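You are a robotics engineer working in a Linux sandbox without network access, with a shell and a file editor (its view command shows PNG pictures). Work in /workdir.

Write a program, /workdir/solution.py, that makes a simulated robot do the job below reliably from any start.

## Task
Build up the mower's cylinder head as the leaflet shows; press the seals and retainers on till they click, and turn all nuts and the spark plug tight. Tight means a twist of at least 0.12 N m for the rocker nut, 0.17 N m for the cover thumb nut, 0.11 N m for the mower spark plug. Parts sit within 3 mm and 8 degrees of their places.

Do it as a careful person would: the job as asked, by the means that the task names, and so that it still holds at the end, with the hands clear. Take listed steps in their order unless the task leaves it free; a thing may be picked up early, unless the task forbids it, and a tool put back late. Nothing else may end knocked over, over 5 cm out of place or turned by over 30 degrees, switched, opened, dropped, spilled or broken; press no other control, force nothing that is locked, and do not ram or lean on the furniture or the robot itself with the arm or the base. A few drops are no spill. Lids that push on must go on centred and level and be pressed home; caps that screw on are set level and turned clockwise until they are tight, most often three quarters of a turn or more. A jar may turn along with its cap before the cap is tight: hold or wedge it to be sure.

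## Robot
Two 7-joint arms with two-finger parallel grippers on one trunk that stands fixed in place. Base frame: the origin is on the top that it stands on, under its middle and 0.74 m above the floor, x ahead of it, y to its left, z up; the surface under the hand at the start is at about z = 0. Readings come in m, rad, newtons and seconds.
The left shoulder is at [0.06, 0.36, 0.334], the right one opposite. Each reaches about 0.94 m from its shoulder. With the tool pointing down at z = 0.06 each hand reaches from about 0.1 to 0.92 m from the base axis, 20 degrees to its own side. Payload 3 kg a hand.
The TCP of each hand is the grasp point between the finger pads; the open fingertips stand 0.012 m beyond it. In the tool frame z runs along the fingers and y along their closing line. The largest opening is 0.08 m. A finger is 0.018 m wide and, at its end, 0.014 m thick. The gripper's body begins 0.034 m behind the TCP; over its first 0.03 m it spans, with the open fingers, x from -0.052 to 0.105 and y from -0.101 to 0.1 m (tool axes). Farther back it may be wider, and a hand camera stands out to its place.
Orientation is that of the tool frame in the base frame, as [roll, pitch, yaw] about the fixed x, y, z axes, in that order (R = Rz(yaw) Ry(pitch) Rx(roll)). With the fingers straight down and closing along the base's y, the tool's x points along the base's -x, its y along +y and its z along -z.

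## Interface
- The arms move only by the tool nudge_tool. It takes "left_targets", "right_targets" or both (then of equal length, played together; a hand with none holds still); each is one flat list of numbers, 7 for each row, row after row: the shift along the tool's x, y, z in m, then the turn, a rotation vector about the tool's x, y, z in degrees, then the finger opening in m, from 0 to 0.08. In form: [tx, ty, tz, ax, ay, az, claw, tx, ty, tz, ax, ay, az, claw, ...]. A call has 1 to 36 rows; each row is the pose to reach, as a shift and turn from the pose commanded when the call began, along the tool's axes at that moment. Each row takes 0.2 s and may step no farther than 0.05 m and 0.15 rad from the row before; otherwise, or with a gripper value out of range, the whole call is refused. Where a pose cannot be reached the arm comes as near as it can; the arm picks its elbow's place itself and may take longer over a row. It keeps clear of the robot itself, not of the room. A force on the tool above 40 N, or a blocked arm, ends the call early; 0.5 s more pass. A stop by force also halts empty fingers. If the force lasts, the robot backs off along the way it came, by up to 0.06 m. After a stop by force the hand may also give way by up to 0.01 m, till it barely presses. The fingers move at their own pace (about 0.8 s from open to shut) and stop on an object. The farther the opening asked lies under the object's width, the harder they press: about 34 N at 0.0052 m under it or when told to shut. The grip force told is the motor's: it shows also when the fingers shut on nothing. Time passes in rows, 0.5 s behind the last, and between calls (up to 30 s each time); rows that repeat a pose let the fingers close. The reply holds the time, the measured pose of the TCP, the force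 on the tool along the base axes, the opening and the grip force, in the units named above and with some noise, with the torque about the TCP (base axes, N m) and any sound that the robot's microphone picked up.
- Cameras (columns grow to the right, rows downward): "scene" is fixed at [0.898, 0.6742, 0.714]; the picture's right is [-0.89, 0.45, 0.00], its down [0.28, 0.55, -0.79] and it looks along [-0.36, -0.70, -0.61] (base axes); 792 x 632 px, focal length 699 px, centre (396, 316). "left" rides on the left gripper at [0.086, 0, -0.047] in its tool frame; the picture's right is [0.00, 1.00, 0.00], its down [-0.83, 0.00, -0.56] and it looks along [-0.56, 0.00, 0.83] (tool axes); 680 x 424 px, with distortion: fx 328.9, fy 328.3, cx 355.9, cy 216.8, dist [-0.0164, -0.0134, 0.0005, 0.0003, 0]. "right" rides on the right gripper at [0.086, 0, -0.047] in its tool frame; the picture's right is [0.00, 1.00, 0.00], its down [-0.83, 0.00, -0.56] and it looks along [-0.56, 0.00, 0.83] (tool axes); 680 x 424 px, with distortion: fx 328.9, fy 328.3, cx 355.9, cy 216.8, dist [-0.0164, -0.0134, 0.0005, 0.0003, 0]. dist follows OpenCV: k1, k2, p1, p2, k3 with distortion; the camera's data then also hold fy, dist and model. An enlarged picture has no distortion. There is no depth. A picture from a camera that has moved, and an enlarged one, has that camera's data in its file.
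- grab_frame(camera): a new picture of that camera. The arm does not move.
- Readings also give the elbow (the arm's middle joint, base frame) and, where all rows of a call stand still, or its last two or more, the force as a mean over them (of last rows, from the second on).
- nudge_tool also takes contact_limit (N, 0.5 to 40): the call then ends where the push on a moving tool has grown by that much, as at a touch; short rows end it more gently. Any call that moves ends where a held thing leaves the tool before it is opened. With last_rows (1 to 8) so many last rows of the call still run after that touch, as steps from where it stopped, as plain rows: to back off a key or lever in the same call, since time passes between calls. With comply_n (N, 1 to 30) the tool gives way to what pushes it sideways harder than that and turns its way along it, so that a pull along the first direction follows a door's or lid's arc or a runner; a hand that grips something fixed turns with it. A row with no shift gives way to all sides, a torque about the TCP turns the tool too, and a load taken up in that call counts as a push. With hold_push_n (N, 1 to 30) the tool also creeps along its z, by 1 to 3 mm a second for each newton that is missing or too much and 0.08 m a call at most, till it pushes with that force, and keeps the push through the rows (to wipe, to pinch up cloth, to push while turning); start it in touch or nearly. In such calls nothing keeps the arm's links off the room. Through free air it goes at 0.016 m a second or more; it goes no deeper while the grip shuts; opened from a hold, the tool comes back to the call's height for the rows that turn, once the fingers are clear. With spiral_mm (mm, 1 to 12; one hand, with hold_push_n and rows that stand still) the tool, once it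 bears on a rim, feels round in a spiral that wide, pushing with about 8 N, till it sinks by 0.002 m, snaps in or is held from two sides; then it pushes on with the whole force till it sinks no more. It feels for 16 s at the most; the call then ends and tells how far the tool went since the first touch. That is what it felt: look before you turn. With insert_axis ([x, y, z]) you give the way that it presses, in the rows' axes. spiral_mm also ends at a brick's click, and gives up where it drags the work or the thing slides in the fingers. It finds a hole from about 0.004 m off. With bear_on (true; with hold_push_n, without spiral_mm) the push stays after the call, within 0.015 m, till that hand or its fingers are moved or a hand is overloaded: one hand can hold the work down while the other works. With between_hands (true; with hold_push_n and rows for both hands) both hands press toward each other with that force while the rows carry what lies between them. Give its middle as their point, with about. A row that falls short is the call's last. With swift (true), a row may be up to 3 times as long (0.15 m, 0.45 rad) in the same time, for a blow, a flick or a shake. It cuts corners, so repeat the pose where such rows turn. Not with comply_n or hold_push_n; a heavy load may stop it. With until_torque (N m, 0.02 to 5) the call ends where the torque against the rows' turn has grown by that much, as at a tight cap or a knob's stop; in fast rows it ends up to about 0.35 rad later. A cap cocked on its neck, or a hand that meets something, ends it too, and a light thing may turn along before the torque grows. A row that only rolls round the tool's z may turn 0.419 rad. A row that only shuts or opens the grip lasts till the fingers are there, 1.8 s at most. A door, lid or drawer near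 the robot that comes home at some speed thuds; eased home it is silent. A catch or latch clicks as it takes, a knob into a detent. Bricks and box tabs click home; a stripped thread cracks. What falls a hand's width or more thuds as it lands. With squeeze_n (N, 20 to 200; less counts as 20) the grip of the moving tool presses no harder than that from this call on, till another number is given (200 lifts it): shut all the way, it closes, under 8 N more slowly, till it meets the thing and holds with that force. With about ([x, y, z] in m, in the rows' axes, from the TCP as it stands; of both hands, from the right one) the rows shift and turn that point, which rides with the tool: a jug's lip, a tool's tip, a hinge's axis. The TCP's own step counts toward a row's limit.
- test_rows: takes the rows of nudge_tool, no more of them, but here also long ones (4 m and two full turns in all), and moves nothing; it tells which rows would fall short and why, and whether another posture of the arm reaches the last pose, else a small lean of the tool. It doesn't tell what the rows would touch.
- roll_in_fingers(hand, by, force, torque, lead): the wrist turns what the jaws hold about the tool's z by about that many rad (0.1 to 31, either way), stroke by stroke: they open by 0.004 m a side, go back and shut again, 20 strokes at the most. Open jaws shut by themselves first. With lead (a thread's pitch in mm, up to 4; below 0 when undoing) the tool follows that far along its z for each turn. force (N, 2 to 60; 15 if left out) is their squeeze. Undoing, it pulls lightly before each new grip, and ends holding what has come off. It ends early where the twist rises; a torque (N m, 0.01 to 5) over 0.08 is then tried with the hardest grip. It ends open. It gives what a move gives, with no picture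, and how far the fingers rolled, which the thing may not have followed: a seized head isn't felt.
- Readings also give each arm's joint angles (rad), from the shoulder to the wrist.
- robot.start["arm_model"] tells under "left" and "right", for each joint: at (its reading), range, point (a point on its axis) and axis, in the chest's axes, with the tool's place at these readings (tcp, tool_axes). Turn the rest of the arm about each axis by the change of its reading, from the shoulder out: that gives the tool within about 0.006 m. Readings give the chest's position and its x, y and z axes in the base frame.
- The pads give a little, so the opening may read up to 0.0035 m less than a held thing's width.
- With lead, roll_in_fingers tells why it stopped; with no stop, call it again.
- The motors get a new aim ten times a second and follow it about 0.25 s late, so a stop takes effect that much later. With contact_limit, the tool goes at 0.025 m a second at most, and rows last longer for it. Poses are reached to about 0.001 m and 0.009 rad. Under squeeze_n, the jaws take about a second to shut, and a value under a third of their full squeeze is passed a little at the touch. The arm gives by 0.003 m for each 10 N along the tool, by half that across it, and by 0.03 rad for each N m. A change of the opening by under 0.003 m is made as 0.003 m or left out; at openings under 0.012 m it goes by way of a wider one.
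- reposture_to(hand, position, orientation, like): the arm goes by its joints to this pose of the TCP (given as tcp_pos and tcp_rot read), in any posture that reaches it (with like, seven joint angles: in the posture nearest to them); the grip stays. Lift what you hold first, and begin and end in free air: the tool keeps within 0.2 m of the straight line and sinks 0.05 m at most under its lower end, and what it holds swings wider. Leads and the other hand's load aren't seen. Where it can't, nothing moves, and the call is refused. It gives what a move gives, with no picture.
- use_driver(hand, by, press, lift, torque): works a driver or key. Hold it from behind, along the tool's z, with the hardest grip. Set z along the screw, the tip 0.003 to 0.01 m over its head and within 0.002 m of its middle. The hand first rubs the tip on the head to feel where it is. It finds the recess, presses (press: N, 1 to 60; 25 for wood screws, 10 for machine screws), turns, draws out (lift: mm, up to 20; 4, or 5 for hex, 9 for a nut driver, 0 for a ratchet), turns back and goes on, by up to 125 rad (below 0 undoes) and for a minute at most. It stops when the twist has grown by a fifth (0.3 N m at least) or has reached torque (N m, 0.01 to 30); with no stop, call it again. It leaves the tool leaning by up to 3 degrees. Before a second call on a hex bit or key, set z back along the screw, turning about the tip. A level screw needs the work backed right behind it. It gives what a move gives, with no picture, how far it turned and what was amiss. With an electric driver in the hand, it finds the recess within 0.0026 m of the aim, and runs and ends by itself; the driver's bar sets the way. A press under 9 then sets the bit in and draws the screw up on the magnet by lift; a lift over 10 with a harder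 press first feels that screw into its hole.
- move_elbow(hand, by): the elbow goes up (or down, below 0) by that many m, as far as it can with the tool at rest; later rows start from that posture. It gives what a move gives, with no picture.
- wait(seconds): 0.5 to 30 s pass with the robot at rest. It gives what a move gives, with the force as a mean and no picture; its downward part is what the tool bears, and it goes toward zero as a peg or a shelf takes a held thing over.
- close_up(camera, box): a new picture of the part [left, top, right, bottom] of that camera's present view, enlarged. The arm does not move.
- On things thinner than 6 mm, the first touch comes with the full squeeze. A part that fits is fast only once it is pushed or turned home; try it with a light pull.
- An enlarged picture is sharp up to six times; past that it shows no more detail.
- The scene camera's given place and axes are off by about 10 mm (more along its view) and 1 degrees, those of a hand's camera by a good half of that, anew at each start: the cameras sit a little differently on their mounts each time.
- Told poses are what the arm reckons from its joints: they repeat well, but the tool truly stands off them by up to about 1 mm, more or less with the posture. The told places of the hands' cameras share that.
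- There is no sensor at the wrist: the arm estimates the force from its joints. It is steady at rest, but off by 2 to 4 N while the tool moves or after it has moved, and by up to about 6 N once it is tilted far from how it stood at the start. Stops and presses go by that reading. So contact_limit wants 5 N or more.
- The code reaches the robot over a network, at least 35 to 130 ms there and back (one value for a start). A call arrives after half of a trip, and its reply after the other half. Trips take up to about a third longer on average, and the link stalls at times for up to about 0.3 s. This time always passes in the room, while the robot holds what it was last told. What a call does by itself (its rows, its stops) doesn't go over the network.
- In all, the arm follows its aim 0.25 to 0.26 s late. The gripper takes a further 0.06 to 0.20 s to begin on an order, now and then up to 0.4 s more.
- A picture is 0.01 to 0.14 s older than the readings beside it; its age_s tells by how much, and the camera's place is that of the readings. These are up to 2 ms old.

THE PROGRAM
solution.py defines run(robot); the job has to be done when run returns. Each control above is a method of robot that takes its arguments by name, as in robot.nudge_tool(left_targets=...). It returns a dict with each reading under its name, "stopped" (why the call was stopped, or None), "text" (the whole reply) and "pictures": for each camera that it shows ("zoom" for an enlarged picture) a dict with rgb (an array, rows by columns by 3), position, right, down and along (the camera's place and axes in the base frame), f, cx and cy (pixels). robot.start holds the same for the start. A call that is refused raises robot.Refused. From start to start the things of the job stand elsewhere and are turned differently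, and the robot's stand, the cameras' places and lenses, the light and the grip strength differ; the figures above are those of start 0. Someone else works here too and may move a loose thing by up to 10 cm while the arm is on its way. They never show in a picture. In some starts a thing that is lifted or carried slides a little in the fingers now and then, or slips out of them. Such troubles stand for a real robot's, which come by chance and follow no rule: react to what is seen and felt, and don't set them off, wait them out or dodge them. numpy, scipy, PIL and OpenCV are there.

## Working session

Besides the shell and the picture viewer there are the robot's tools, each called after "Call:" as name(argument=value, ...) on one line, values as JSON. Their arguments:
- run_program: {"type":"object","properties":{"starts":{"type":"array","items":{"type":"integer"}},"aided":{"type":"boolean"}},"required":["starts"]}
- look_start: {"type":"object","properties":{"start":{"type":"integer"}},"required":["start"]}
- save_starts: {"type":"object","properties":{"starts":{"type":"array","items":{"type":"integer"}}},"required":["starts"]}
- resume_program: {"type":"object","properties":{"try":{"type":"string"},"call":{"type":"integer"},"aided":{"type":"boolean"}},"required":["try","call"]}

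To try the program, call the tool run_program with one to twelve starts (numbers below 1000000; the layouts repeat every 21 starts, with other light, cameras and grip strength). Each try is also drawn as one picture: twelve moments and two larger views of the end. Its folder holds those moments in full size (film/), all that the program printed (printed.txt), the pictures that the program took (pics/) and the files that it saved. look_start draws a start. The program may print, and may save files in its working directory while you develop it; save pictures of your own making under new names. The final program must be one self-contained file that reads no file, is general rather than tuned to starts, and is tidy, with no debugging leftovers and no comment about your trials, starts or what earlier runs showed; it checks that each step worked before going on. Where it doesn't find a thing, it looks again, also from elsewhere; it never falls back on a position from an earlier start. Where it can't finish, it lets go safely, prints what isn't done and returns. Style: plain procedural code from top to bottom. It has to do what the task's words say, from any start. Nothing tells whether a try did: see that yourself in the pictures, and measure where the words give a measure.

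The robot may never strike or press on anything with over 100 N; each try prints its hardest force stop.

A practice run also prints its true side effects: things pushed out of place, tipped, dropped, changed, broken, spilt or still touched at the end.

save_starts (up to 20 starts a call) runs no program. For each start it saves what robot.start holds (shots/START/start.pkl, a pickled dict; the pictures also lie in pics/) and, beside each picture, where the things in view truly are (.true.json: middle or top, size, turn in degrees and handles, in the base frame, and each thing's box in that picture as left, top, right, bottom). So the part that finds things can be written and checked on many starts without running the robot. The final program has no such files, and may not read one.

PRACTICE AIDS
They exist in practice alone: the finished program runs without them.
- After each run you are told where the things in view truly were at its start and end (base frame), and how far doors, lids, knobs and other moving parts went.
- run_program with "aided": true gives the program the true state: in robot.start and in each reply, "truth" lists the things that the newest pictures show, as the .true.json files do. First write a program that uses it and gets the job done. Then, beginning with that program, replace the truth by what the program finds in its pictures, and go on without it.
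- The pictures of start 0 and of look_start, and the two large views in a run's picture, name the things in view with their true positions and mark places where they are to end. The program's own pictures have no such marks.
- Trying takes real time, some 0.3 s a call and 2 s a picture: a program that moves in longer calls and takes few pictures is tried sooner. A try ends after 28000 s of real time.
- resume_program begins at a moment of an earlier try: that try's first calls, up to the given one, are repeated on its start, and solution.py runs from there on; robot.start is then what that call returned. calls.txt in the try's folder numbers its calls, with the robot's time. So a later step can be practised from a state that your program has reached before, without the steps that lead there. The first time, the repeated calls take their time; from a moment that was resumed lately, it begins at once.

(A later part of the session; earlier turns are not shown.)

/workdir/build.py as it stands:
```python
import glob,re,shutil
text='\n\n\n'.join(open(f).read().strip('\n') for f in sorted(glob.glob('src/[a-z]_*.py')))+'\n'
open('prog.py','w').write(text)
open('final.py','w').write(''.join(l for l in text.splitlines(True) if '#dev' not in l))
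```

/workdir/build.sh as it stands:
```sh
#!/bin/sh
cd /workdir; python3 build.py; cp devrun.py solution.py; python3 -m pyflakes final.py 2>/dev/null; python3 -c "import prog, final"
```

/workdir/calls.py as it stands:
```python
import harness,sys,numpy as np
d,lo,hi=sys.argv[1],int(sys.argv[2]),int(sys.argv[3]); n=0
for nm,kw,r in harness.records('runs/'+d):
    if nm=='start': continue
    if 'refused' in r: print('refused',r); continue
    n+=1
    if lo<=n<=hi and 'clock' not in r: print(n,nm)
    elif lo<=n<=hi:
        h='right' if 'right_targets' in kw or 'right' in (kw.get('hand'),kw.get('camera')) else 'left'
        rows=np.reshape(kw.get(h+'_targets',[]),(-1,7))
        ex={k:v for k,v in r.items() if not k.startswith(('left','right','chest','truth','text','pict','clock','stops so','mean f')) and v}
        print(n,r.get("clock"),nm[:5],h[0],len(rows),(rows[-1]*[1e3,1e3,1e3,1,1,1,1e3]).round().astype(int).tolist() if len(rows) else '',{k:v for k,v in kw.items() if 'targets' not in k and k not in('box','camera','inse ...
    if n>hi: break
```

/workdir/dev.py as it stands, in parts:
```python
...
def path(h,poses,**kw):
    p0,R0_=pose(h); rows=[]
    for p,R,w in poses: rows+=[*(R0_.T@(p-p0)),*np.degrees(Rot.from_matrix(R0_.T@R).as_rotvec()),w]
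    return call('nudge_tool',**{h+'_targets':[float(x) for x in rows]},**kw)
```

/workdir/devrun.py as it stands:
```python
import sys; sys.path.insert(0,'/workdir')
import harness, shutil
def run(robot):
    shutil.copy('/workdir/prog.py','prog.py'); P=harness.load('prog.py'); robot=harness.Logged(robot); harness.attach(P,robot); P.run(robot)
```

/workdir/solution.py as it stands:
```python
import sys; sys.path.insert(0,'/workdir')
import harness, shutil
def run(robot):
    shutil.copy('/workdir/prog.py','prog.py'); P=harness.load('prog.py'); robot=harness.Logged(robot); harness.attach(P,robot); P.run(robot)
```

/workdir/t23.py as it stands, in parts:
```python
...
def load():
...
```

```bash
cd /workdir; python3 calls.py 035_start265 530 544 | cut -c1-260; echo; python3 calls.py 035_start273 474 492 | cut -c1-260; echo;  python3 calls.py 035_start268 432 446 | cut -c1-260
```

```text
530 1006.9 nudge r 8 [0, 0, 0, 0, 0, 0, 30]  -> [415.4, -140.1, 131.2] [180, 0, -55] F [1.1, -0.5, 1.0] w 29.0  
531 1009.5 nudge r 8 [0, 0, 0, 0, 0, 0, 30]  -> [415.5, -140.2, 131.0] [180, 0, -54] F [0.0, -0.7, 0.1] w 29.0  
532 1010.4 nudge r 2 [0, 0, -1, 0, 0, 5, 30]  -> [415.6, -140.5, 132.6] [180, 0, -60] F [-0.2, -1.0, 0.2] w 29.0  
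533 1011.4 nudge r 1 [0, 0, 0, 0, 0, 0, 0]  -> [416.3, -140.7, 130.3] [180, -1, -60] F [4.6, -2.4, -5.6] w 21.8  
534 1012.5 nudge r 6 [0, 0, 0, 0, 0, 60, 0] {'until_torque': 0.17} -> [415.3, -140.6, 131.6] [-180, 0, -68] F [-6.3, -6.0, 17.7] w 21.4  {'stopped': 'stopped in row 2 (right hand): the torque grew by the amount asked; the commanded pose is now the measured one
535 1014.8 nudge r 1 [0, 0, 0, 0, 0, 0, 30]  -> [415.4, -140.4, 131.8] [180, 0, -68] F [1.1, 0.6, -2.0] w 29.5  
536 1015.9 nudge r 3 [0, 0, 0, 0, 0, -13, 30]  -> [415.4, -140.4, 131.6] [-180, 0, -55] F [-0.4, 0.0, 0.3] w 29.5  
537 1018.5 nudge r 8 [0, 0, 0, 0, 0, 0, 30]  -> [415.4, -140.3, 132.0] [-180, 0, -55] F [0.7, 0.1, 0.5] w 30.0  
538 1021.2 nudge r 8 [0, 0, 0, 0, 0, 0, 30]  -> [416.1, -140.1, 132.1] [-180, 0, -55] F [0.4, 0.9, -1.0] w 29.3  
539 1022.9 nudge r 8 [0, 0, 0, 0, 0, 0, 30]  -> [414.8, -141.4, 128.6] [180, 0, -112] F [-0.5, -0.7, -0.7] w 24.5  {'stopped': 'stopped in row 5 (right hand): the force on the tool passed its limit at 40 N (the readings are from after the stop); the commanded 
540 1024.3 nudge r 1 [0, 0, 0, 0, 0, 0, 30]  -> [414.9, -141.5, 128.5] [180, 0, -112] F [-0.1, 0.2, -0.8] w 29.8  
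541 1026.7 nudge r 9 [-2, 0, -4, 0, 0, -58, 30]  -> [415.5, -139.7, 131.7] [180, 0, -55] F [0.3, 0.7, -0.4] w 29.8  
542 1027.7 nudge r 2 [0, 0, 0, 0, 0, 0, 30]  -> [415.5, -139.8, 131.8] [-180, 0, -55] F [0.6, -0.7, 0.3] w 29.8  
543 1030.2 nudge r 8 [0, 0, 0, 0, 0, 0, 30]  -> [416.1, -140.1, 132.0] [-180, 0, -54] F [0.8, 0.5, 0.7] w 29.3  
544 1031.2 nudge r 2 [0, 0, -55, 0, 0, 0, 30]  -> [415.1, -140.1, 187.3] [-180, 0, -55] F [0.4, 0.6, -0.3] w 29.3  

474 881.6 nudge r 8 [0, 0, 0, 0, 0, 0, 30]  -> [415.2, -139.1, 132.1] [-180, 0, -54] F [1.1, -1.9, -0.5] w 29.8  
475 882.6 nudge r 2 [0, 0, 0, 0, 0, 1, 30]  -> [415.3, -139.2, 132.1] [-180, 0, -55] F [1.5, -2.0, -0.1] w 29.8  
476 885.2 nudge r 8 [0, 0, 0, 0, 0, 0, 30]  -> [415.1, -139.0, 132.2] [180, 0, -55] F [0.3, 0.1, -1.0] w 29.8  
477 888.0 nudge r 8 [0, 0, 0, 0, 0, 0, 30]  -> [415.1, -139.2, 132.0] [180, 0, -55] F [1.3, 0.1, -1.5] w 29.0  
478 888.9 nudge r 2 [0, 0, 0, 0, 0, 5, 30]  -> [415.2, -139.4, 132.5] [180, 0, -60] F [1.2, -1.4, 0.5] w 29.0  
479 889.9 nudge r 2 [0, 0, 0, 0, 0, 0, 30]  -> [415.2, -139.5, 132.5] [-180, 0, -60] F [1.2, -1.6, -0.7] w 29.0  
480 891.1 nudge r 1 [0, 0, 0, 0, 0, 0, 0]  -> [415.1, -139.3, 131.9] [-180, 1, -61] F [-3.8, 0.9, 0.5] w 21.6  
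481 893.7 nudge r 6 [0, 0, 0, 0, 0, 60, 0] {'until_torque': 0.17} -> [415.8, -138.8, 135.8] [179, 1, -121] F [-4.8, 0.3, 7.2] w 21.4  
482 895.9 nudge r 1 [0, 0, 0, 0, 0, 0, 30]  -> [416.2, -138.1, 138.2] [179, 1, -121] F [0.4, -1.8, -0.6] w 0.0  {'stopped': 'stopped in row 1 (right hand): the force on the tool passed its limit at 40 N (the readings are from after the stop); the commanded pos
483 898.3 nudge r 9 [2, 0, 6, 0, 1, -61, 30]  -> [415.3, -138.9, 132.7] [-180, 0, -60] F [-0.4, 0.0, -2.7] w 30.0  
484 899.5 nudge r 1 [0, 0, 0, 0, 0, 0, 0]  -> [415.1, -139.6, 131.1] [-180, 0, -60] F [-6.0, -5.6, 11.2] w 21.6  
485 901.6 nudge r 6 [0, 0, 0, 0, 0, 60, 0] {'until_torque': 0.17} -> [415.1, -139.5, 134.4] [-180, 0, -120] F [-3.5, 0.0, 6.7] w 21.2  
486 903.5 nudge r 1 [0, 0, 0, 0, 0, 0, 30]  -> [415.1, -139.9, 137.3] [180, 1, -121] F [6.4, -4.7, 2.9] w 21.2  {'stopped': 'stopped in row 1 (right hand): the force on the tool passed its limit at 40 N (the readings are from after the stop); the commanded pos
487 905.9 nudge r 9 [-1, 0, 5, 0, 1, -61, 30]  -> [415.4, -138.7, 133.2] [180, 0, -60] F [1.5, -2.3, -1.8] w 29.8  
488 906.9 nudge r 1 [0, 0, 0, 0, 0, 0, 0]  -> [414.6, -138.6, 134.7] [180, 1, -60] F [-2.4, -0.3, 5.5] w 21.6  
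489 908.5 nudge r 6 [0, 0, 0, 0, 0, 60, 0] {'until_torque': 0.17} -> [415.1, -138.9, 130.2] [180, -1, -84] F [1.2, -1.8, -9.5] w 21.6  {'stopped': 'stopped in row 3 (right hand): the torque grew by the amount asked; the commanded pose is now the measured one',
490 910.2 nudge r 1 [0, 0, 0, 0, 0, 0, 30]  -> [415.4, -138.6, 130.3] [180, -1, -84] F [1.8, -2.2, -0.2] w 29.8  
491 911.8 nudge r 5 [1, 0, -2, 0, -1, -29, 30]  -> [415.2, -139.0, 134.2] [-180, 1, -56] F [1.3, -1.0, -1.4] w 29.8  
492 912.8 nudge r 2 [0, 0, 2, 0, 1, 0, 30]  -> [414.9, -139.7, 132.4] [-180, 0, -55] F [1.4, -2.7, -1.9] w 29.8  

432 747.7 nudge r 10 [-30, 39, -56, 20, 12, -51, 80]  -> [467.0, -54.9, 347.3] [180, -28, 180] F [-1.3, 0.9, 0.9] w 80.2  
433 close_up
434 751.6 nudge r 16 [57, -157, 74, 20, -23, -78, 80]  -> [381.4, -212.1, 307.5] [-180, 0, -100] F [0.1, 0.0, 1.4] w 80.2  
435 close_up
436 755.1 nudge r 14 [-122, -159, -1, 0, 0, -80, 80]  -> [558.7, -119.4, 308.4] [-180, 0, -20] F [-1.2, -0.2, 1.5] w 80.2  
437 close_up
438 764.1 nudge r 14 [-143, 53, 180, 7, -10, 70, 0]  -> [406.2, -119.7, 128.4] [-180, 12, -90] F [-1.6, 0.4, 2.3] w 0.0  
439 765.5 nudge r 4 [3, 1, 18, 0, 0, 0, 0] {'contact_limit': 6} -> [405.8, -119.3, 118.3] [-180, 12, -90] F [-0.6, -0.8, 2.7] w 0.0  {'stopped': "stopped in row 4 (right hand): the force on the tool changed by as much as was asked; the commanded pose now lies 
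440 766.4 nudge r 6 [1, -11, 0, 0, 0, 0, 0] {'hold_push_n': 6} -> [410.5, -120.0, 118.8] [-180, 12, -90] F [-0.7, -0.5, 1.6] w 0.0  {'stopped': 'stopped in row 2 (right hand): the force on the tool passed its limit at 40 N (the readings are from after the stop
441 768.2 nudge r 6 [2, -7, 0, 0, 0, 0, 0] {'hold_push_n': 6} -> [417.5, -120.4, 118.5] [-180, 12, -90] F [-4.8, 0.7, 7.4] w 0.4  
442 769.9 nudge r 6 [-1, 2, 0, 0, 0, 0, 0] {'hold_push_n': 6} -> [416.3, -120.0, 118.3] [-180, 12, -90] F [0.2, 0.2, 3.9] w 0.0  
443 771.7 nudge r 6 [3, -2, -1, 0, 0, 0, 0] {'hold_push_n': 6} -> [417.5, -121.6, 118.4] [-180, 12, -90] F [-4.4, 2.6, 8.0] w 0.4  
444 773.0 nudge r 3 [-20, 0, -98, 0, 0, 0, 0]  -> [417.5, -123.0, 217.4] [-180, 12, -90] F [-0.4, 0.4, 1.2] w 0.0  
445 774.0 nudge r 2 [-11, 0, -54, 0, 0, 0, 0]  -> [418.4, -124.0, 272.1] [-180, 12, -90] F [-0.6, -0.3, 1.4] w 0.0  
446 close_up
```

```bash
cd /workdir; for r in runs/035_*; do echo $r; cat $r/printed.txt | cut -c1-160 | head -12; done; ls runs/035_start273
```

```text
runs/035_start264
The cylinder head is built up.
runs/035_start265
The cylinder head is built up.
runs/035_start266
The cylinder head is built up.
runs/035_start267
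The cylinder head is built up.
runs/035_start268
Setback in fitting the seal: the seal is no longer where it was.
The cylinder head is built up.
runs/035_start269
Setback in fitting the spring: stopped in row 10 (left hand): the held thing left the tool.
Setback in fitting the rocker: the rocker is not in the hand.
Setback in fitting the rocker: the rocker is not in the hand.
The cylinder head is built up.
runs/035_start270
Setback in fitting the spring: stopped in row 9 (left hand): the held thing left the tool.
Setback in fitting the spring: the spring is not in the hand.
The cylinder head is built up.
runs/035_start271
The cylinder head is built up.
runs/035_start273
The cylinder head is built up.
runs/035_start274
Setback in fitting the seal: the seal is no longer where it was.
Setback in fitting the rocker: the rocker is not in the hand.
Setback in fitting the rocker: the fingers did not close on the rocker.
Setback in fitting the rocker: stopped in row 7 (left hand): the held thing left the tool.
The cylinder head is built up.
runs/035_start275
The cylinder head is built up.
runs/035_start276
The cylinder head is built up.
__pycache__
calls.txt
film
film.png
fits.pkl
log.txt
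pics
printed.txt
prog.py
replies.pkl
solution.py
```

```bash
cd /workdir; ./build.sh; cp final.py solution.py; python3 -m pyflakes solution.py 2>/dev/null; python3 -c "import solution; print('ok')"; grep -n -i -E 'truth|open\(|pickle|#dev|TODO' solution.py; awk 'length>120' solution.py | wc -l; md5sum solution.py
```

```text
ok
0
08c07c2414d6be445f13b4389f35a75d  solution.py
```

Call:
run_program(starts=[20,44,45,46,47,48,49,50,51,52,53,54])

```text
start 20: the program ran to its end; ended at 1300 s after 640 calls; force stops 0; side effects: none; picture: runs/036_start20/film.png
truly, at the start (base frame, m): valve spring middle [0.456, 0.083, 0.015], turned 85.0 degrees; pushrod middle [0.399, 0.209, 0.055], turned 87.0 degrees; rocker arm middle [0.603, 0.221, 0.01], turned 74.0 degrees; valve spring middle [0.549, 0.113, 0.015], turned 96.0 degrees; pushrod middle [0.401, 0.251, 0.055], turned 87.0 degrees; rocker arm middle [0.634, 0.305, 0.01], turned 81.0 degrees; guide plate middle [0.618, 0.024, 0.01], turned 95.0 degrees; cork gasket middle [0.319, -0.362, 0.018], turned 89.0 degrees; rocker cover middle [0.592, -0.419, 0.049], turned 83.0 degrees; stem seal middle [0.588, 0.137, 0.006], turned 52.0 degrees; spring retainer middle [0.502, 0.097, 0.005], turned 115.0 degrees; rocker nut middle [0.342, 0.178, 0.008], turned 107.0 degrees; cover thumb nut middle [0.654, -0.122, 0.016], turned 98.0 degrees; stem seal middle [0.515, 0.055, 0.006], turned 114.0 degrees; spring retainer middle [0.413, 0.13, 0.005], turned 83.0 degrees; rocker nut middle [0.471, 0.236, 0.008], turned 82.0 degrees
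truly, at the end (base frame, m): cork gasket middle [0.415, -0.06, 0.087], turned 90.0 degrees; rocker cover middle [0.415, -0.059, 0.137], turned 90.0 degrees; cover thumb nut middle [0.415, 0.02, 0.109], turned 75.0 degrees; mower spark plug middle [0.509, -0.06, 0.084], turned 160.0 degrees; ribbed board middle [0.319, -0.362, 0.008], turned 89.0 degrees; drilled block middle [0.401, 0.26, 0.018], turned 87.0 degrees
The cylinder head is built up.

start 44: the program ran to its end; ended at 1437 s after 721 calls; force stops 0; side effects: none; picture: runs/036_start44/film.png
truly, at the start (base frame, m): valve spring middle [0.556, 0.104, 0.015], turned 85.0 degrees; pushrod middle [0.232, 0.25, 0.055], turned 65.0 degrees; rocker arm middle [0.642, 0.314, 0.01], turned 90.0 degrees; valve spring middle [0.45, 0.162, 0.015], turned 82.0 degrees; pushrod middle [0.25, 0.289, 0.055], turned 65.0 degrees; rocker arm middle [0.548, 0.332, 0.01], turned 80.0 degrees; guide plate middle [0.639, 0.048, 0.01], turned 111.0 degrees; cork gasket middle [0.422, -0.308, 0.018], turned 100.0 degrees; rocker cover middle [0.597, -0.269, 0.049], turned 104.0 degrees; stem seal middle [0.641, 0.181, 0.006], turned 99.0 degrees; spring retainer middle [0.496, 0.154, 0.005], turned 126.0 degrees; rocker nut middle [0.342, 0.274, 0.008], turned 108.0 degrees; cover thumb nut middle [0.618, -0.03, 0.016], turned 109.0 degrees; stem seal middle [0.546, 0.182, 0.006], turned 92.0 degrees; spring retainer middle [0.535, 0.274, 0.005], turned 67.0 degrees; rocker nut middle [0.514, 0.378, 0.008], turned 51.0 degrees
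truly, at the end (base frame, m): cork gasket middle [0.416, 0.04, 0.087], turned -90.0 degrees; rocker cover middle [0.415, 0.041, 0.137], turned 90.0 degrees; cover thumb nut middle [0.415, 0.12, 0.109], turned 79.0 degrees; mower spark plug middle [0.509, 0.04, 0.084], turned 120.0 degrees; ribbed board middle [0.422, -0.308, 0.008], turned 100.0 degrees
Setback in fitting the rocker: the rocker is no longer where it was.
The cylinder head is built up.

start 45: the program ran to its end; ended at 1830 s after 887 calls; force stops 0; side effects: none; picture: runs/036_start45/film.png
truly, at the start (base frame, m): valve spring middle [0.454, 0.292, 0.015], turned 81.0 degrees; pushrod middle [0.364, 0.28, 0.055], turned 81.0 degrees; rocker arm middle [0.566, 0.309, 0.01], turned 105.0 degrees; valve spring middle [0.582, 0.257, 0.015], turned 104.0 degrees; pushrod middle [0.371, 0.321, 0.055], turned 81.0 degrees; rocker arm middle [0.457, 0.456, 0.01], turned 115.0 degrees; guide plate middle [0.575, 0.051, 0.01], turned 114.0 degrees; cork gasket middle [0.41, -0.27, 0.018], turned 90.0 degrees; rocker cover middle [0.585, -0.26, 0.049], turned 115.0 degrees; stem seal middle [0.563, 0.123, 0.006], turned 118.0 degrees; spring retainer middle [0.638, 0.146, 0.005], turned 72.0 degrees; rocker nut middle [0.449, 0.234, 0.008], turned 91.0 degrees; cover thumb nut middle [0.548, -0.067, 0.016], turned 62.0 degrees; stem seal middle [0.496, 0.156, 0.006], turned 57.0 degrees; spring retainer middle [0.519, 0.213, 0.005], turned 61.0 degrees; rocker nut middle [0.516, 0.378, 0.008], turned 87.0 degrees
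truly, at the end (base frame, m): cork gasket middle [0.416, 0.039, 0.087], turned 90.0 degrees; rocker cover middle [0.415, 0.041, 0.137], turned -90.0 degrees; cover thumb nut middle [0.415, 0.12, 0.109], turned 31.0 degrees; mower spark plug middle [0.509, 0.04, 0.084], turned 150.0 degrees; drilled block middle [0.371, 0.331, 0.018], turned 81.0 degrees; ribbed board middle [0.41, -0.27, 0.008], turned 90.0 degrees
Setback in fitting the spring: the spring is not in the hand.
Setback in fitting the plate: the plate is no longer where it was.
Setback in fitting the rocker nut: stopped in row 5 (left hand): the held thing left the tool.
Setback in fitting the gasket: the cover is not in the hand.
Setback in fitting the cover: the cover does not go down onto its place.
The cylinder head is built up.

start 46: the program ran to its end; ended at 1256 s after 618 calls; force stops 0; side effects: none; picture: runs/036_start46/film.png
truly, at the start (base frame, m): valve spring middle [0.463, 0.083, 0.015], turned 90.0 degrees; pushrod middle [0.354, 0.126, 0.055], turned 71.0 degrees; rocker arm middle [0.592, 0.222, 0.01], turned 57.0 degrees; valve spring middle [0.572, 0.064, 0.015], turned 102.0 degrees; pushrod middle [0.368, 0.166, 0.055], turned 71.0 degrees; rocker arm middle [0.54, 0.289, 0.01], turned 112.0 degrees; guide plate middle [0.64, 0.022, 0.01], turned 105.0 degrees; cork gasket middle [0.405, -0.333, 0.018], turned 57.0 degrees; rocker cover middle [0.623, -0.34, 0.049], turned 89.0 degrees; stem seal middle [0.639, 0.102, 0.006], turned 97.0 degrees; spring retainer middle [0.527, 0.094, 0.005], turned 79.0 degrees; rocker nut middle [0.489, 0.2, 0.008], turned 127.0 degrees; cover thumb nut middle [0.576, -0.161, 0.016], turned 111.0 degrees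; stem seal middle [0.529, 0.198, 0.006], turned 96.0 degrees; spring retainer middle [0.461, 0.155, 0.005], turned 63.0 degrees; rocker nut middle [0.445, 0.266, 0.008], turned 61.0 degrees
truly, at the end (base frame, m): cork gasket middle [0.415, -0.061, 0.087], turned 90.0 degrees; rocker cover middle [0.416, -0.059, 0.137], turned 90.0 degrees; cover thumb nut middle [0.415, 0.02, 0.109], turned 93.0 degrees; cover thumb nut middle [0.415, -0.14, 0.109], turned 23.0 degrees; mower spark plug middle [0.509, -0.06, 0.084], turned 161.0 degrees; ribbed board middle [0.405, -0.333, 0.008], turned 57.0 degrees
The cylinder head is built up.

start 47: the program ran to its end; ended at 1562 s after 726 calls; force stops 0; side effects: none; picture: runs/036_start47/film.png
truly, at the start (base frame, m): valve spring middle [0.623, 0.067, 0.015], turned 84.0 degrees; pushrod middle [0.308, 0.287, 0.055], turned 111.0 degrees; rocker arm middle [0.537, 0.326, 0.01], turned 83.0 degrees; valve spring middle [0.557, 0.248, 0.015], turned 98.0 degrees; pushrod middle [0.293, 0.326, 0.055], turned 111.0 degrees; rocker arm middle [0.602, 0.37, 0.01], turned 94.0 degrees; guide plate middle [0.597, -0.025, 0.01], turned 78.0 degrees; cork gasket middle [0.407, -0.236, 0.018], turned 77.0 degrees; rocker cover middle [0.584, -0.302, 0.049], turned 78.0 degrees; stem seal middle [0.489, 0.148, 0.006], turned 60.0 degrees; spring retainer middle [0.601, 0.119, 0.005], turned 122.0 degrees; rocker nut middle [0.498, 0.245, 0.008], turned 69.0 degrees; cover thumb nut middle [0.62, -0.136, 0.016], turned 105.0 degrees; stem seal middle [0.618, 0.224, 0.006], turned 80.0 degrees; spring retainer middle [0.563, 0.191, 0.005], turned 97.0 degrees; rocker nut middle [0.479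, 0.428, 0.008], turned 105.0 degrees
truly, at the end (base frame, m): cork gasket middle [0.416, 0.04, 0.087], turned 90.0 degrees; rocker cover middle [0.414, 0.041, 0.137], turned 90.0 degrees; cover thumb nut middle [0.415, -0.04, 0.109], turned 55.0 degrees; cover thumb nut middle [0.415, 0.12, 0.109], turned -142.0 degrees; mower spark plug middle [0.509, 0.04, 0.084], turned 160.0 degrees; drilled block middle [0.289, 0.334, 0.018], turned 111.0 degrees
Setback in fitting the rocker nut: the rocker nut is not in the hand.
The cylinder head is built up.

start 48: the program ran to its end; ended at 1302 s after 656 calls; force stops 0; side effects: none; picture: runs/036_start48/film.png
truly, at the start (base frame, m): valve spring middle [0.641, 0.022, 0.015], turned 75.0 degrees; pushrod middle [0.336, 0.286, 0.055], turned 62.0 degrees; rocker arm middle [0.588, 0.244, 0.01], turned 86.0 degrees; valve spring middle [0.556, 0.039, 0.015], turned 101.0 degrees; pushrod middle [0.356, 0.323, 0.055], turned 62.0 degrees; rocker arm middle [0.568, 0.334, 0.01], turned 86.0 degrees; guide plate middle [0.594, -0.117, 0.01], turned 123.0 degrees; cork gasket middle [0.369, -0.382, 0.018], turned 58.0 degrees; rocker cover middle [0.595, -0.373, 0.049], turned 79.0 degrees; stem seal middle [0.665, 0.127, 0.006], turned 102.0 degrees; spring retainer middle [0.418, 0.125, 0.005], turned 73.0 degrees; rocker nut middle [0.545, 0.146, 0.008], turned 128.0 degrees; cover thumb nut middle [0.521, -0.216, 0.016], turned 116.0 degrees; stem seal middle [0.614, 0.115, 0.006], turned 67.0 degrees; spring retainer middle [0.436, 0.182, 0.005], turned 117.0 degrees; rocker nut middle [0.592, 0.172, 0.008], turned 80.0 degrees
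truly, at the end (base frame, m): cork gasket middle [0.414, -0.06, 0.087], turned 90.0 degrees; rocker cover middle [0.416, -0.059, 0.137], turned 90.0 degrees; cover thumb nut middle [0.415, -0.14, 0.109], turned 78.0 degrees; cover thumb nut middle [0.415, 0.02, 0.109], turned 110.0 degrees; mower spark plug middle [0.509, -0.06, 0.084], turned 130.0 degrees; ribbed board middle [0.369, -0.382, 0.008], turned 58.0 degrees; drilled block middle [0.359, 0.331, 0.018], turned 62.0 degrees
Setback in fitting the rocker: the rocker is no longer where it was.
The cylinder head is built up.

start 49: the program ran to its end; ended at 1309 s after 649 calls; force stops 0; side effects: none; picture: runs/036_start49/film.png
truly, at the start (base frame, m): valve spring middle [0.449, 0.288, 0.015], turned 118.0 degrees; pushrod middle [0.321, 0.36, 0.055], turned 58.0 degrees; rocker arm middle [0.543, 0.344, 0.01], turned 88.0 degrees; valve spring middle [0.633, 0.149, 0.015], turned 75.0 degrees; pushrod middle [0.343, 0.396, 0.055], turned 58.0 degrees; rocker arm middle [0.549, 0.418, 0.01], turned 94.0 degrees; guide plate middle [0.597, 0.075, 0.01], turned 124.0 degrees; cork gasket middle [0.419, -0.314, 0.018], turned 95.0 degrees; rocker cover middle [0.577, -0.292, 0.049], turned 89.0 degrees; stem seal middle [0.51, 0.218, 0.006], turned 108.0 degrees; spring retainer middle [0.434, 0.219, 0.005], turned 60.0 degrees; rocker nut middle [0.387, 0.221, 0.008], turned 89.0 degrees; cover thumb nut middle [0.648, -0.041, 0.016], turned 94.0 degrees; stem seal middle [0.514, 0.176, 0.006], turned 127.0 degrees; spring retainer middle [0.558, 0.263, 0.005], turned 64.0 degrees; rocker nut middle [0.481, 0.38, 0.008], turned 82.0 degrees
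truly, at the end (base frame, m): cork gasket middle [0.416, 0.039, 0.087], turned 90.0 degrees; rocker cover middle [0.415, 0.041, 0.137], turned 90.0 degrees; cover thumb nut middle [0.415, 0.12, 0.109], turned 74.0 degrees; mower spark plug middle [0.509, 0.04, 0.084], turned 111.0 degrees; drilled block middle [0.347, 0.404, 0.018], turned 58.0 degrees; ribbed board middle [0.419, -0.314, 0.008], turned 95.0 degrees
The cylinder head is built up.

start 50: the program ran to its end; ended at 1296 s after 631 calls; force stops 0; side effects: none; picture: runs/036_start50/film.png
truly, at the start (base frame, m): valve spring middle [0.666, 0.015, 0.015], turned 103.0 degrees; pushrod middle [0.42, 0.153, 0.055], turned 88.0 degrees; rocker arm middle [0.599, 0.21, 0.01], turned 79.0 degrees; valve spring middle [0.584, 0.116, 0.015], turned 110.0 degrees; pushrod middle [0.422, 0.195, 0.055], turned 88.0 degrees; rocker arm middle [0.535, 0.328, 0.01], turned 82.0 degrees; guide plate middle [0.592, 0.025, 0.01], turned 64.0 degrees; cork gasket middle [0.34, -0.324, 0.018], turned 111.0 degrees; rocker cover middle [0.583, -0.407, 0.049], turned 85.0 degrees; stem seal middle [0.658, 0.114, 0.006], turned 68.0 degrees; spring retainer middle [0.503, 0.116, 0.005], turned 73.0 degrees; rocker nut middle [0.538, 0.255, 0.008], turned 57.0 degrees; cover thumb nut middle [0.622, -0.263, 0.016], turned 84.0 degrees; stem seal middle [0.654, 0.065, 0.006], turned 63.0 degrees; spring retainer middle [0.498, 0.184, 0.005], turned 95.0 degrees; rocker nut middle [0.481, 0.25, 0.008], turned 56.0 degrees
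truly, at the end (base frame, m): cork gasket middle [0.414, -0.061, 0.087], turned 90.0 degrees; rocker cover middle [0.415, -0.059, 0.137], turned 90.0 degrees; cover thumb nut middle [0.415, -0.14, 0.109], turned 40.0 degrees; cover thumb nut middle [0.415, 0.02, 0.109], turned 79.0 degrees; mower spark plug middle [0.509, -0.06, 0.084], turned 171.0 degrees; ribbed board middle [0.34, -0.324, 0.008], turned 111.0 degrees
The cylinder head is built up.

start 51: the program ran to its end; ended at 1277 s after 631 calls; force stops 1, the hardest at 46 N; side effects: none; picture: runs/036_start51/film.png
truly, at the start (base frame, m): valve spring middle [0.569, 0.092, 0.015], turned 90.0 degrees; pushrod middle [0.416, 0.173, 0.055], turned 118.0 degrees; rocker arm middle [0.545, 0.233, 0.01], turned 72.0 degrees; valve spring middle [0.655, 0.052, 0.015], turned 67.0 degrees; pushrod middle [0.396, 0.21, 0.055], turned 118.0 degrees; rocker arm middle [0.638, 0.248, 0.01], turned 75.0 degrees; guide plate middle [0.567, -0.003, 0.01], turned 108.0 degrees; cork gasket middle [0.28, -0.284, 0.018], turned 108.0 degrees; rocker cover middle [0.581, -0.405, 0.049], turned 92.0 degrees; stem seal middle [0.528, 0.166, 0.006], turned 102.0 degrees; spring retainer middle [0.477, 0.063, 0.005], turned 96.0 degrees; rocker nut middle [0.565, 0.131, 0.008], turned 71.0 degrees; cover thumb nut middle [0.56, -0.142, 0.016], turned 50.0 degrees; stem seal middle [0.635, 0.115, 0.006], turned 77.0 degrees; spring retainer middle [0.376, 0.08, 0.005], turned 51.0 degrees; rocker nut middle [0.459, 0.325, 0.008], turned 71.0 degrees
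truly, at the end (base frame, m): cork gasket middle [0.416, -0.061, 0.087], turned 90.0 degrees; rocker cover middle [0.415, -0.059, 0.137], turned 90.0 degrees; cover thumb nut middle [0.415, 0.02, 0.109], turned 124.0 degrees; mower spark plug middle [0.509, -0.06, 0.084], turned -160.0 degrees
The cylinder head is built up.

start 52: the program ran to its end; ended at 1515 s after 733 calls; force stops 1, the hardest at 40 N; side effects: none; picture: runs/036_start52/film.png
truly, at the start (base frame, m): valve spring middle [0.583, 0.216, 0.015], turned 97.0 degrees; pushrod middle [0.277, 0.328, 0.055], turned 86.0 degrees; rocker arm middle [0.632, 0.337, 0.01], turned 76.0 degrees; valve spring middle [0.6, 0.165, 0.015], turned 124.0 degrees; pushrod middle [0.28, 0.37, 0.055], turned 86.0 degrees; rocker arm middle [0.569, 0.424, 0.01], turned 117.0 degrees; guide plate middle [0.612, 0.02, 0.01], turned 59.0 degrees; cork gasket middle [0.411, -0.295, 0.018], turned 83.0 degrees; rocker cover middle [0.574, -0.328, 0.049], turned 80.0 degrees; stem seal middle [0.643, 0.139, 0.006], turned 93.0 degrees; spring retainer middle [0.424, 0.26, 0.005], turned 116.0 degrees; rocker nut middle [0.504, 0.348, 0.008], turned 94.0 degrees; cover thumb nut middle [0.656, -0.082, 0.016], turned 115.0 degrees; stem seal middle [0.648, 0.293, 0.006], turned 88.0 degrees; spring retainer middle [0.418, 0.176, 0.005], turned 67.0 degrees; rocker nut middle [0.486, 0.414, 0.008], turned 72.0 degrees
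truly, at the end (base frame, m): cork gasket middle [0.415, 0.04, 0.087], turned 90.0 degrees; rocker cover middle [0.415, 0.041, 0.137], turned 90.0 degrees; cover thumb nut middle [0.415, 0.12, 0.109], turned 84.0 degrees; mower spark plug middle [0.509, 0.04, 0.084], turned 131.0 degrees; drilled block middle [0.28, 0.379, 0.018], turned 86.0 degrees; ribbed board middle [0.411, -0.295, 0.008], turned 83.0 degrees
Setback in fitting the rocker: the rocker is not in the hand.
Setback in fitting the gasket: stopped in row 5 (right hand): the held thing left the tool.
The cylinder head is built up.

start 53: the program ran to its end; ended at 1266 s after 634 calls; force stops 0; side effects: none; picture: runs/036_start53/film.png
truly, at the start (base frame, m): valve spring middle [0.548, 0.114, 0.015], turned 84.0 degrees; pushrod middle [0.368, 0.232, 0.055], turned 106.0 degrees; rocker arm middle [0.549, 0.239, 0.01], turned 101.0 degrees; valve spring middle [0.434, 0.229, 0.015], turned 106.0 degrees; pushrod middle [0.357, 0.272, 0.055], turned 106.0 degrees; rocker arm middle [0.477, 0.346, 0.01], turned 65.0 degrees; guide plate middle [0.608, -0.005, 0.01], turned 78.0 degrees; cork gasket middle [0.36, -0.378, 0.018], turned 116.0 degrees; rocker cover middle [0.583, -0.391, 0.049], turned 68.0 degrees; stem seal middle [0.539, 0.196, 0.006], turned 115.0 degrees; spring retainer middle [0.379, 0.141, 0.005], turned 108.0 degrees; rocker nut middle [0.581, 0.174, 0.008], turned 76.0 degrees; cover thumb nut middle [0.589, -0.159, 0.016], turned 74.0 degrees; stem seal middle [0.491, 0.162, 0.006], turned 121.0 degrees; spring retainer middle [0.493, 0.079, 0.005], turned 62.0 degrees; rocker nut middle [0.543, 0.286, 0.008], turned 76.0 degrees
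truly, at the end (base frame, m): cork gasket middle [0.415, -0.061, 0.087], turned 90.0 degrees; rocker cover middle [0.415, -0.059, 0.137], turned 90.0 degrees; cover thumb nut middle [0.415, 0.02, 0.109], turned 139.0 degrees; mower spark plug middle [0.509, -0.06, 0.084], turned -170.0 degrees; ribbed board middle [0.36, -0.378, 0.008], turned 116.0 degrees; drilled block middle [0.353, 0.281, 0.018], turned 106.0 degrees
The cylinder head is built up.

start 54: the program ran to its end; ended at 1566 s after 737 calls; force stops 3, the hardest at 40 N; side effects: none; picture: runs/036_start54/film.png
truly, at the start (base frame, m): valve spring middle [0.556, 0.05, 0.015], turned 67.0 degrees; pushrod middle [0.318, 0.258, 0.055], turned 57.0 degrees; rocker arm middle [0.633, 0.243, 0.01], turned 87.0 degrees; valve spring middle [0.441, 0.167, 0.015], turned 66.0 degrees; pushrod middle [0.341, 0.293, 0.055], turned 57.0 degrees; rocker arm middle [0.541, 0.354, 0.01], turned 76.0 degrees; guide plate middle [0.627, -0.045, 0.01], turned 79.0 degrees; cork gasket middle [0.402, -0.364, 0.018], turned 96.0 degrees; rocker cover middle [0.573, -0.371, 0.049], turned 79.0 degrees; stem seal middle [0.573, 0.103, 0.006], turned 56.0 degrees; spring retainer middle [0.393, 0.094, 0.005], turned 86.0 degrees; rocker nut middle [0.552, 0.169, 0.008], turned 93.0 degrees; cover thumb nut middle [0.568, -0.128, 0.016], turned 101.0 degrees; stem seal middle [0.662, 0.148, 0.006], turned 115.0 degrees; spring retainer middle [0.505, 0.125, 0.005], turned 96.0 degrees; rocker nut middle [0.501, 0.253, 0.008], turned 88.0 degrees
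truly, at the end (base frame, m): cork gasket middle [0.415, -0.061, 0.087], turned 90.0 degrees; rocker cover middle [0.415, -0.059, 0.137], turned 90.0 degrees; cover thumb nut middle [0.415, 0.02, 0.109], turned 59.0 degrees; mower spark plug middle [0.509, -0.06, 0.084], turned 129.0 degrees; ribbed board middle [0.402, -0.364, 0.008], turned 96.0 degrees; drilled block middle [0.346, 0.301, 0.018], turned 57.0 degrees
Setback in fitting the thumb nut: the right arm is too cramped to turn the thumb nut.
Setback in fitting the thumb nut: the thumb nut is not in the hand.
The cylinder head is built up.
```

View /workdir/runs/036_start54/film.png

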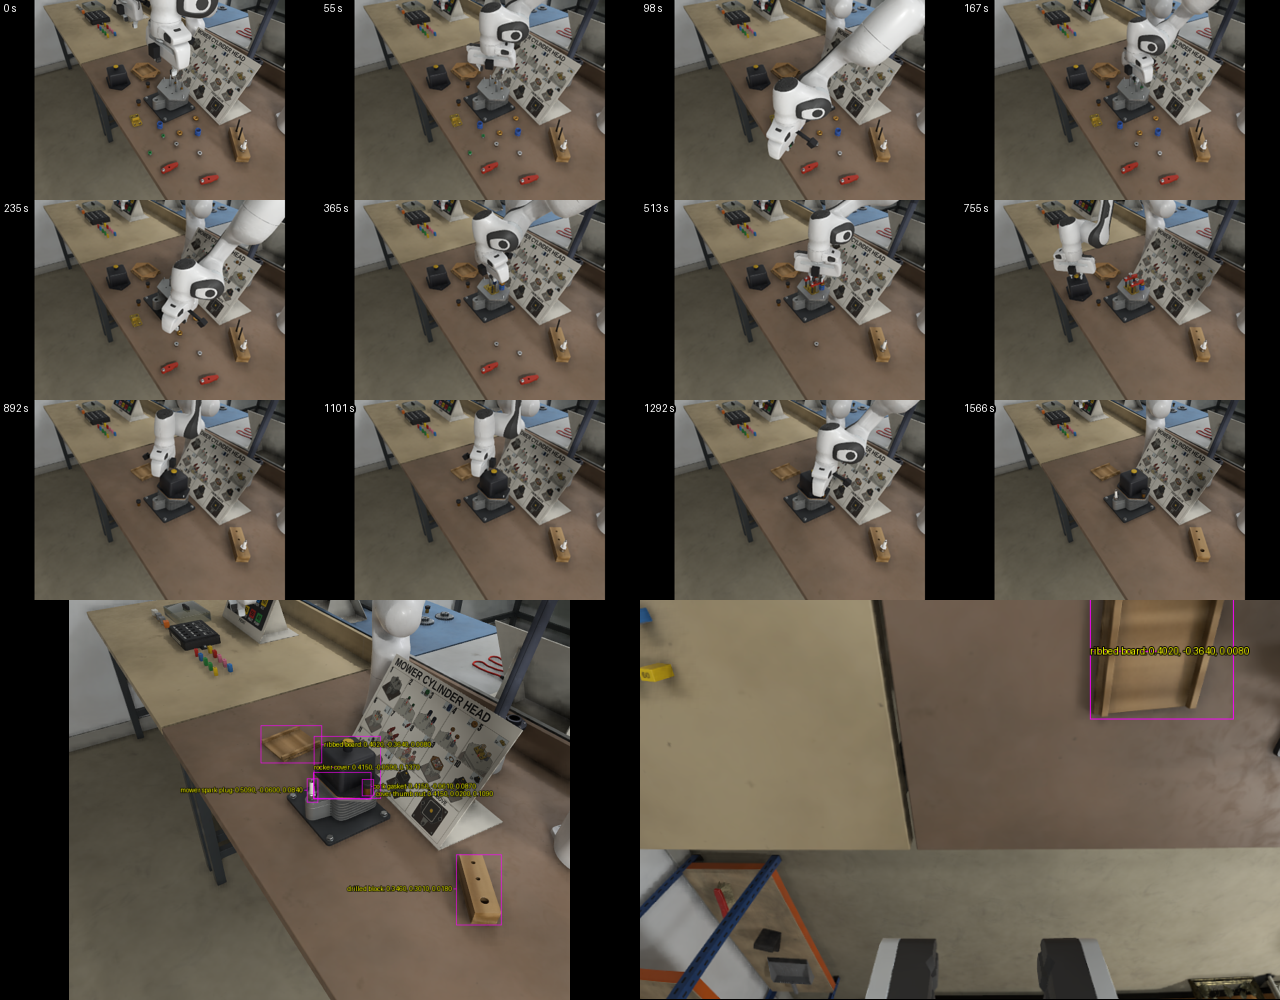

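```bash
cd /workdir; ls runs/036_start54; ls runs/036_start54/film; ls runs/036_start54/pics | wc -l; ls runs/036_start54/pics | tail -8; head -5 runs/036_start54/calls.txt | cut -c1-300; tail -5 runs/036_start54/calls.txt | cut -c1-300; grep -v -E 'nudge_tool *$' runs/036_start54/calls.txt | cut -c1-200 | sed -n 1,10p
```

```text
calls.txt
film
film.png
pics
printed.txt
solution.py
00_0s.png
01_55s.png
02_98s.png
03_167s.png
04_235s.png
05_365s.png
06_513s.png
07_755s.png
08_892s.png
09_1101s.png
10_1292s.png
11_1566s.png
280
737_zoom.json
737_zoom.png
743_zoom.json
743_zoom.png
745_zoom.json
745_zoom.png
796_zoom.json
796_zoom.png
1 2.0 s nudge_tool
2 3.9 s nudge_tool
3 4.0 s grab_frame
4 7.8 s nudge_tool
5 11.1 s nudge_tool
733 1558.9 s nudge_tool
734 1559.1 s close_up
735 1560.5 s nudge_tool
736 1561.8 s nudge_tool
737 1565.8 s nudge_tool
3 4.0 s grab_frame
6 12.2 s wait
7 12.4 s close_up
9 15.6 s wait
10 15.7 s close_up
12 19.5 s wait
13 19.6 s close_up
15 24.6 s wait
16 24.8 s close_up
18 28.8 s wait
```

```bash
cd /workdir; cat runs/036_start54/pics/796_zoom.json; echo; ls runs/036_start54/pics | grep png | tr '\n' ' '; echo; cat picr.py; sed -n 480,620p runs/036_start54/calls.txt | awk '{printf "%s:%s:%s ", $1,$2,substr($4,1,5)}'
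```

```text
{"position": [0.4716, -0.0563, 0.2234], "right": [0.0948, 0.9955, -0.0045], "down": [0.9908, -0.0948, -0.0967], "along": [-0.0967, 0.0047, -0.9953], "f": 908.1, "cx": 349.4, "cy": -157.1, "age_s": 0.045}
000_left.png 000_right.png 000_scene.png 003_left.png 008_zoom.png 012_zoom.png 016_zoom.png 020_zoom.png 023_zoom.png 027_zoom.png 030_right.png 032_right.png 037_zoom.png 040_zoom.png 044_zoom.png 048_zoom.png 052_zoom.png 055_zoom.png 058_left.png 060_left.png 063_left.png 064_zoom.png 067_zoom.png 073_zoom.png 075_zoom.png 097_zoom.png 099_left.png 100_zoom.png 103_zoom.png 109_zoom.png 112_zoom.png 133_zoom.png 135_left.png 136_zoom.png 139_zoom.png 147_zoom.png 149_zoom.png 155_zoom.png 157_left.png 158_zoom.png 160_zoom.png 166_zoom.png 168_zoom.png 175_zoom.png 177_left.png 178_zoom.png 181_zoom.png 188_zoom.png 190_zoom.png 209_zoom.png 211_left.png 212_zoom.png 215_zoom.png 220_zoom.png 222_zoom.png 239_zoom.png 241_left.png 242_zoom.png 246_zoom.png 252_zoom.png 255_zoom.png 261_zoom.png 264_left.png 265_zoom.png 268_zoom.png 274_zoom.png 276_zoom.png 282_zoom.png 284_left.png 285_zoom.png 287_zoom.png 292_zoom.png 294_zoom.png 301_zoom.png 304_left.png 305_zoom.png 307_zoom.png 313_zoom.png 316_zoom.png 323_zoom.png 326_left.png 327_zoom.png 329_zoom.png 335_zoom.png 337_zoom.png 343_zoom.png 346_left.png 347_zoom.png 349_zoom.png 355_zoom.png 357_zoom.png 401_zoom.png 404_left.png 405_zoom.png 407_zoom.png 412_zoom.png 415_zoom.png 457_zoom.png 460_right.png 461_zoom.png 463_right.png 464_zoom.png 466_zoom.png 471_zoom.png 478_right.png 479_zoom.png 481_zoom.png 488_zoom.png 490_zoom.png 495_zoom.png 497_zoom.png 499_zoom.png 501_zoom.png 504_zoom.png 511_zoom.png 513_zoom.png 519_zoom.png 521_right.png 522_zoom.png 524_zoom.png 529_zoom.png 531_zoom.png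 577_zoom.png 589_zoom.png 652_zoom.png 656_left.png 657_zoom.png 659_zoom.png 661_zoom.png 663_zoom.png 665_zoom.png 672_zoom.png 674_zoom.png 732_zoom.png 734_left.png 735_zoom.png 737_zoom.png 743_zoom.png 745_zoom.png 796_zoom.png 
"""montage of the pictures in a run's logged replies"""
import sys,cv2,harness
d,lo,hi=sys.argv[1],int(sys.argv[2]),int(sys.argv[3]); cols=int(sys.argv[4]) if len(sys.argv)>4 else 4; n=0; ims=[]
for nm,kw,r in harness.records('runs/'+d):
    if nm=='start' or 'refused' in r: continue
    n+=1
    if lo<=n<=hi and nm in('grab_frame','close_up'):
        im=cv2.imdecode(list(r['pictures'].values())[0]['rgb'],1)[:,:,::-1].copy(); im=cv2.resize(im,(680,424)); cv2.putText(im,str(n),(4,30),0,1.1,(0,255,255),3); ims.append(im)
harness.mont(ims,cols,'pics/a.png',2.6/cols); print(len(ims))
480:839.9:nudge 481:840.0:close 482:841.4:nudge 483:842.7:nudge 484:844.4:nudge 485:845.6:nudge 486:846.5:nudge 487:848.0:nudge 488:850.6:nudge 489:860.7:nudge 490:861.7:nudge 491:871.6:nudge 492:882.0:nudge 493:892.4:nudge 494:902.0:nudge 495:912.2:nudge 496:922.3:nudge 497:931.7:nudge 498:934.3:nudge 499:937.0:nudge 500:939.8:nudge 501:942.7:nudge 502:945.3:nudge 503:947.9:nudge 504:950.6:nudge 505:951.6:nudge 506:952.7:nudge 507:953.7:nudge 508:954.7:nudge 509:956.2:nudge 510:957.5:nudge 511:960.3:nudge 512:961.3:nudge 513:962.4:nudge 514:965.0:nudge 515:967.6:nudge 516:968.7:nudge 517:969.7:nudge 518:970.9:nudge 519:972.5:nudge 520:973.9:nudge 521:975.3:nudge 522:980.0:nudge 523:982.8:nudge 524:983.0:close 525:987.2:nudge 526:988.0:nudge 527:989.9:nudge 528:991.1:nudge 529:992.0:nudge 530:993.7:nudge 531:995.0:nudge 532:996.0:nudge 533:997.0:nudge 534:998.1:nudge 535:998.2:close 536:999.9:nudge 537:1000.8:nudge 538:1002.6:nudge 539:1003.7:nudge 540:1004.5:nudge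 541:1006.1:nudge 542:1007.4:nudge 543:1008.2:nudge 544:1010.1:nudge 545:1012.8:nudge 546:1013.9:nudge 547:1024.5:nudge 548:1034.7:nudge 549:1044.6:nudge 550:1045.7:nudge 551:1046.7:nudge 552:1056.9:nudge 553:1066.8:nudge 554:1067.8:nudge 555:1078.0:nudge 556:1088.5:nudge 557:1098.6:nudge 558:1101.2:nudge 559:1104.0:nudge 560:1106.7:nudge 561:1109.3:nudge 562:1112.0:nudge 563:1114.8:nudge 564:1117.5:nudge 565:1118.5:nudge 566:1119.6:nudge 567:1121.8:nudge 568:1123.3:nudge 569:1125.7:nudge 570:1126.8:nudge 571:1129.4:nudge 572:1131.3:nudge 573:1133.8:nudge 574:1134.8:nudge 575:1135.8:nudge 576:1137.7:nudge 577:1139.6:nudge 578:1142.1:nudge 579:1143.1:nudge 580:1144.0:nudge 581:1145.5:nudge 582:1146.5:nudge 583:1149.2:nudge 584:1151.9:nudge 585:1154.4:nudge 586:1155.4:nudge 587:1156.7:nudge 588:1157.6:nudge 589:1159.5:nudge 590:1160.5:nudge 591:1163.2:nudge 592:1166.0:nudge 593:1168.8:nudge 594:1169.8:nudge 595:1169.9:close 596:1174.6:nudge 597:1178.4:nudge 598:1180.3:move_ 599:1180.5:grab_ 600:1180.8:close 601:1181.9:nudge 602:1182.1:close 603:1185.8:nudge 604:1185.9:close 605:1189.2:nudge 606:1189.3:close 607:1194.9:nudge 608:1195.0:close 609:1195.9:nudge 610:1197.8:nudge 611:1198.8:nudge 612:1199.8:nudge 613:1200.9:nudge 614:1202.1:nudge 615:1202.3:close 616:1205.8:nudge 617:1206.0:close 618:1207.3:nudge 619:1208.6:nudge 620:1210.3:nudge 
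```

```bash
cd /workdir; cat > chk.py <<'E'
"""montage of the check pictures (last zoom on the head before each new look at the table) of unaided runs"""
import sys,glob,json,cv2,numpy as np,os
last=int(sys.argv[1]); rows=[]
for d in sys.argv[2:]:
    fs=sorted(glob.glob('runs/%s/pics/*.png'%d),key=lambda f:int(os.path.basename(f).split('_')[0]))
    pick=[]
    for i,f in enumerate(fs):
        if 'zoom' in f and (i+1==len(fs) or 'zoom' not in fs[i+1]):
            j=json.load(open(f[:-4]+'.json')); p=np.array(j['position'])
            ray=np.array(j['along'])+np.array(j['right'])*(340-j['cx'])/j['f']+np.array(j['down'])*(212-j['cy'])/j['f']
            q=p+ray*(0.11-p[2])/ray[2]
            if abs(q[0]-0.44)<0.11 and -0.17<q[1]<0.24 and p[2]<0.36: pick.append(f)
    pick=pick[-last:]; ims=[]
    for f in pick:
        im=cv2.resize(cv2.imread(f),(320,200),interpolation=cv2.INTER_AREA); im=np.clip(255*(im/255.)**0.7,0,255).astype(np.uint8)
        cv2.putText(im,d[9:]+':'+os.path.basename(f)[:3],(3,16),0,0.55,(0,255,255),2); ims.append(im)
    rows.append(np.hstack(ims+[np.zeros((200,320,3),np.uint8)]*(last-len(ims))))
cv2.imwrite('pics/a.png',np.vstack(rows))
E
python3 chk.py 6 036_start20 036_start44 036_start45 036_start46 036_start47 036_start48; cp pics/a.png pics/b.png; python3 chk.py 6 036_start49 036_start50 036_start51 036_start52 036_start53 036_start54
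```

```text
(no output)
```

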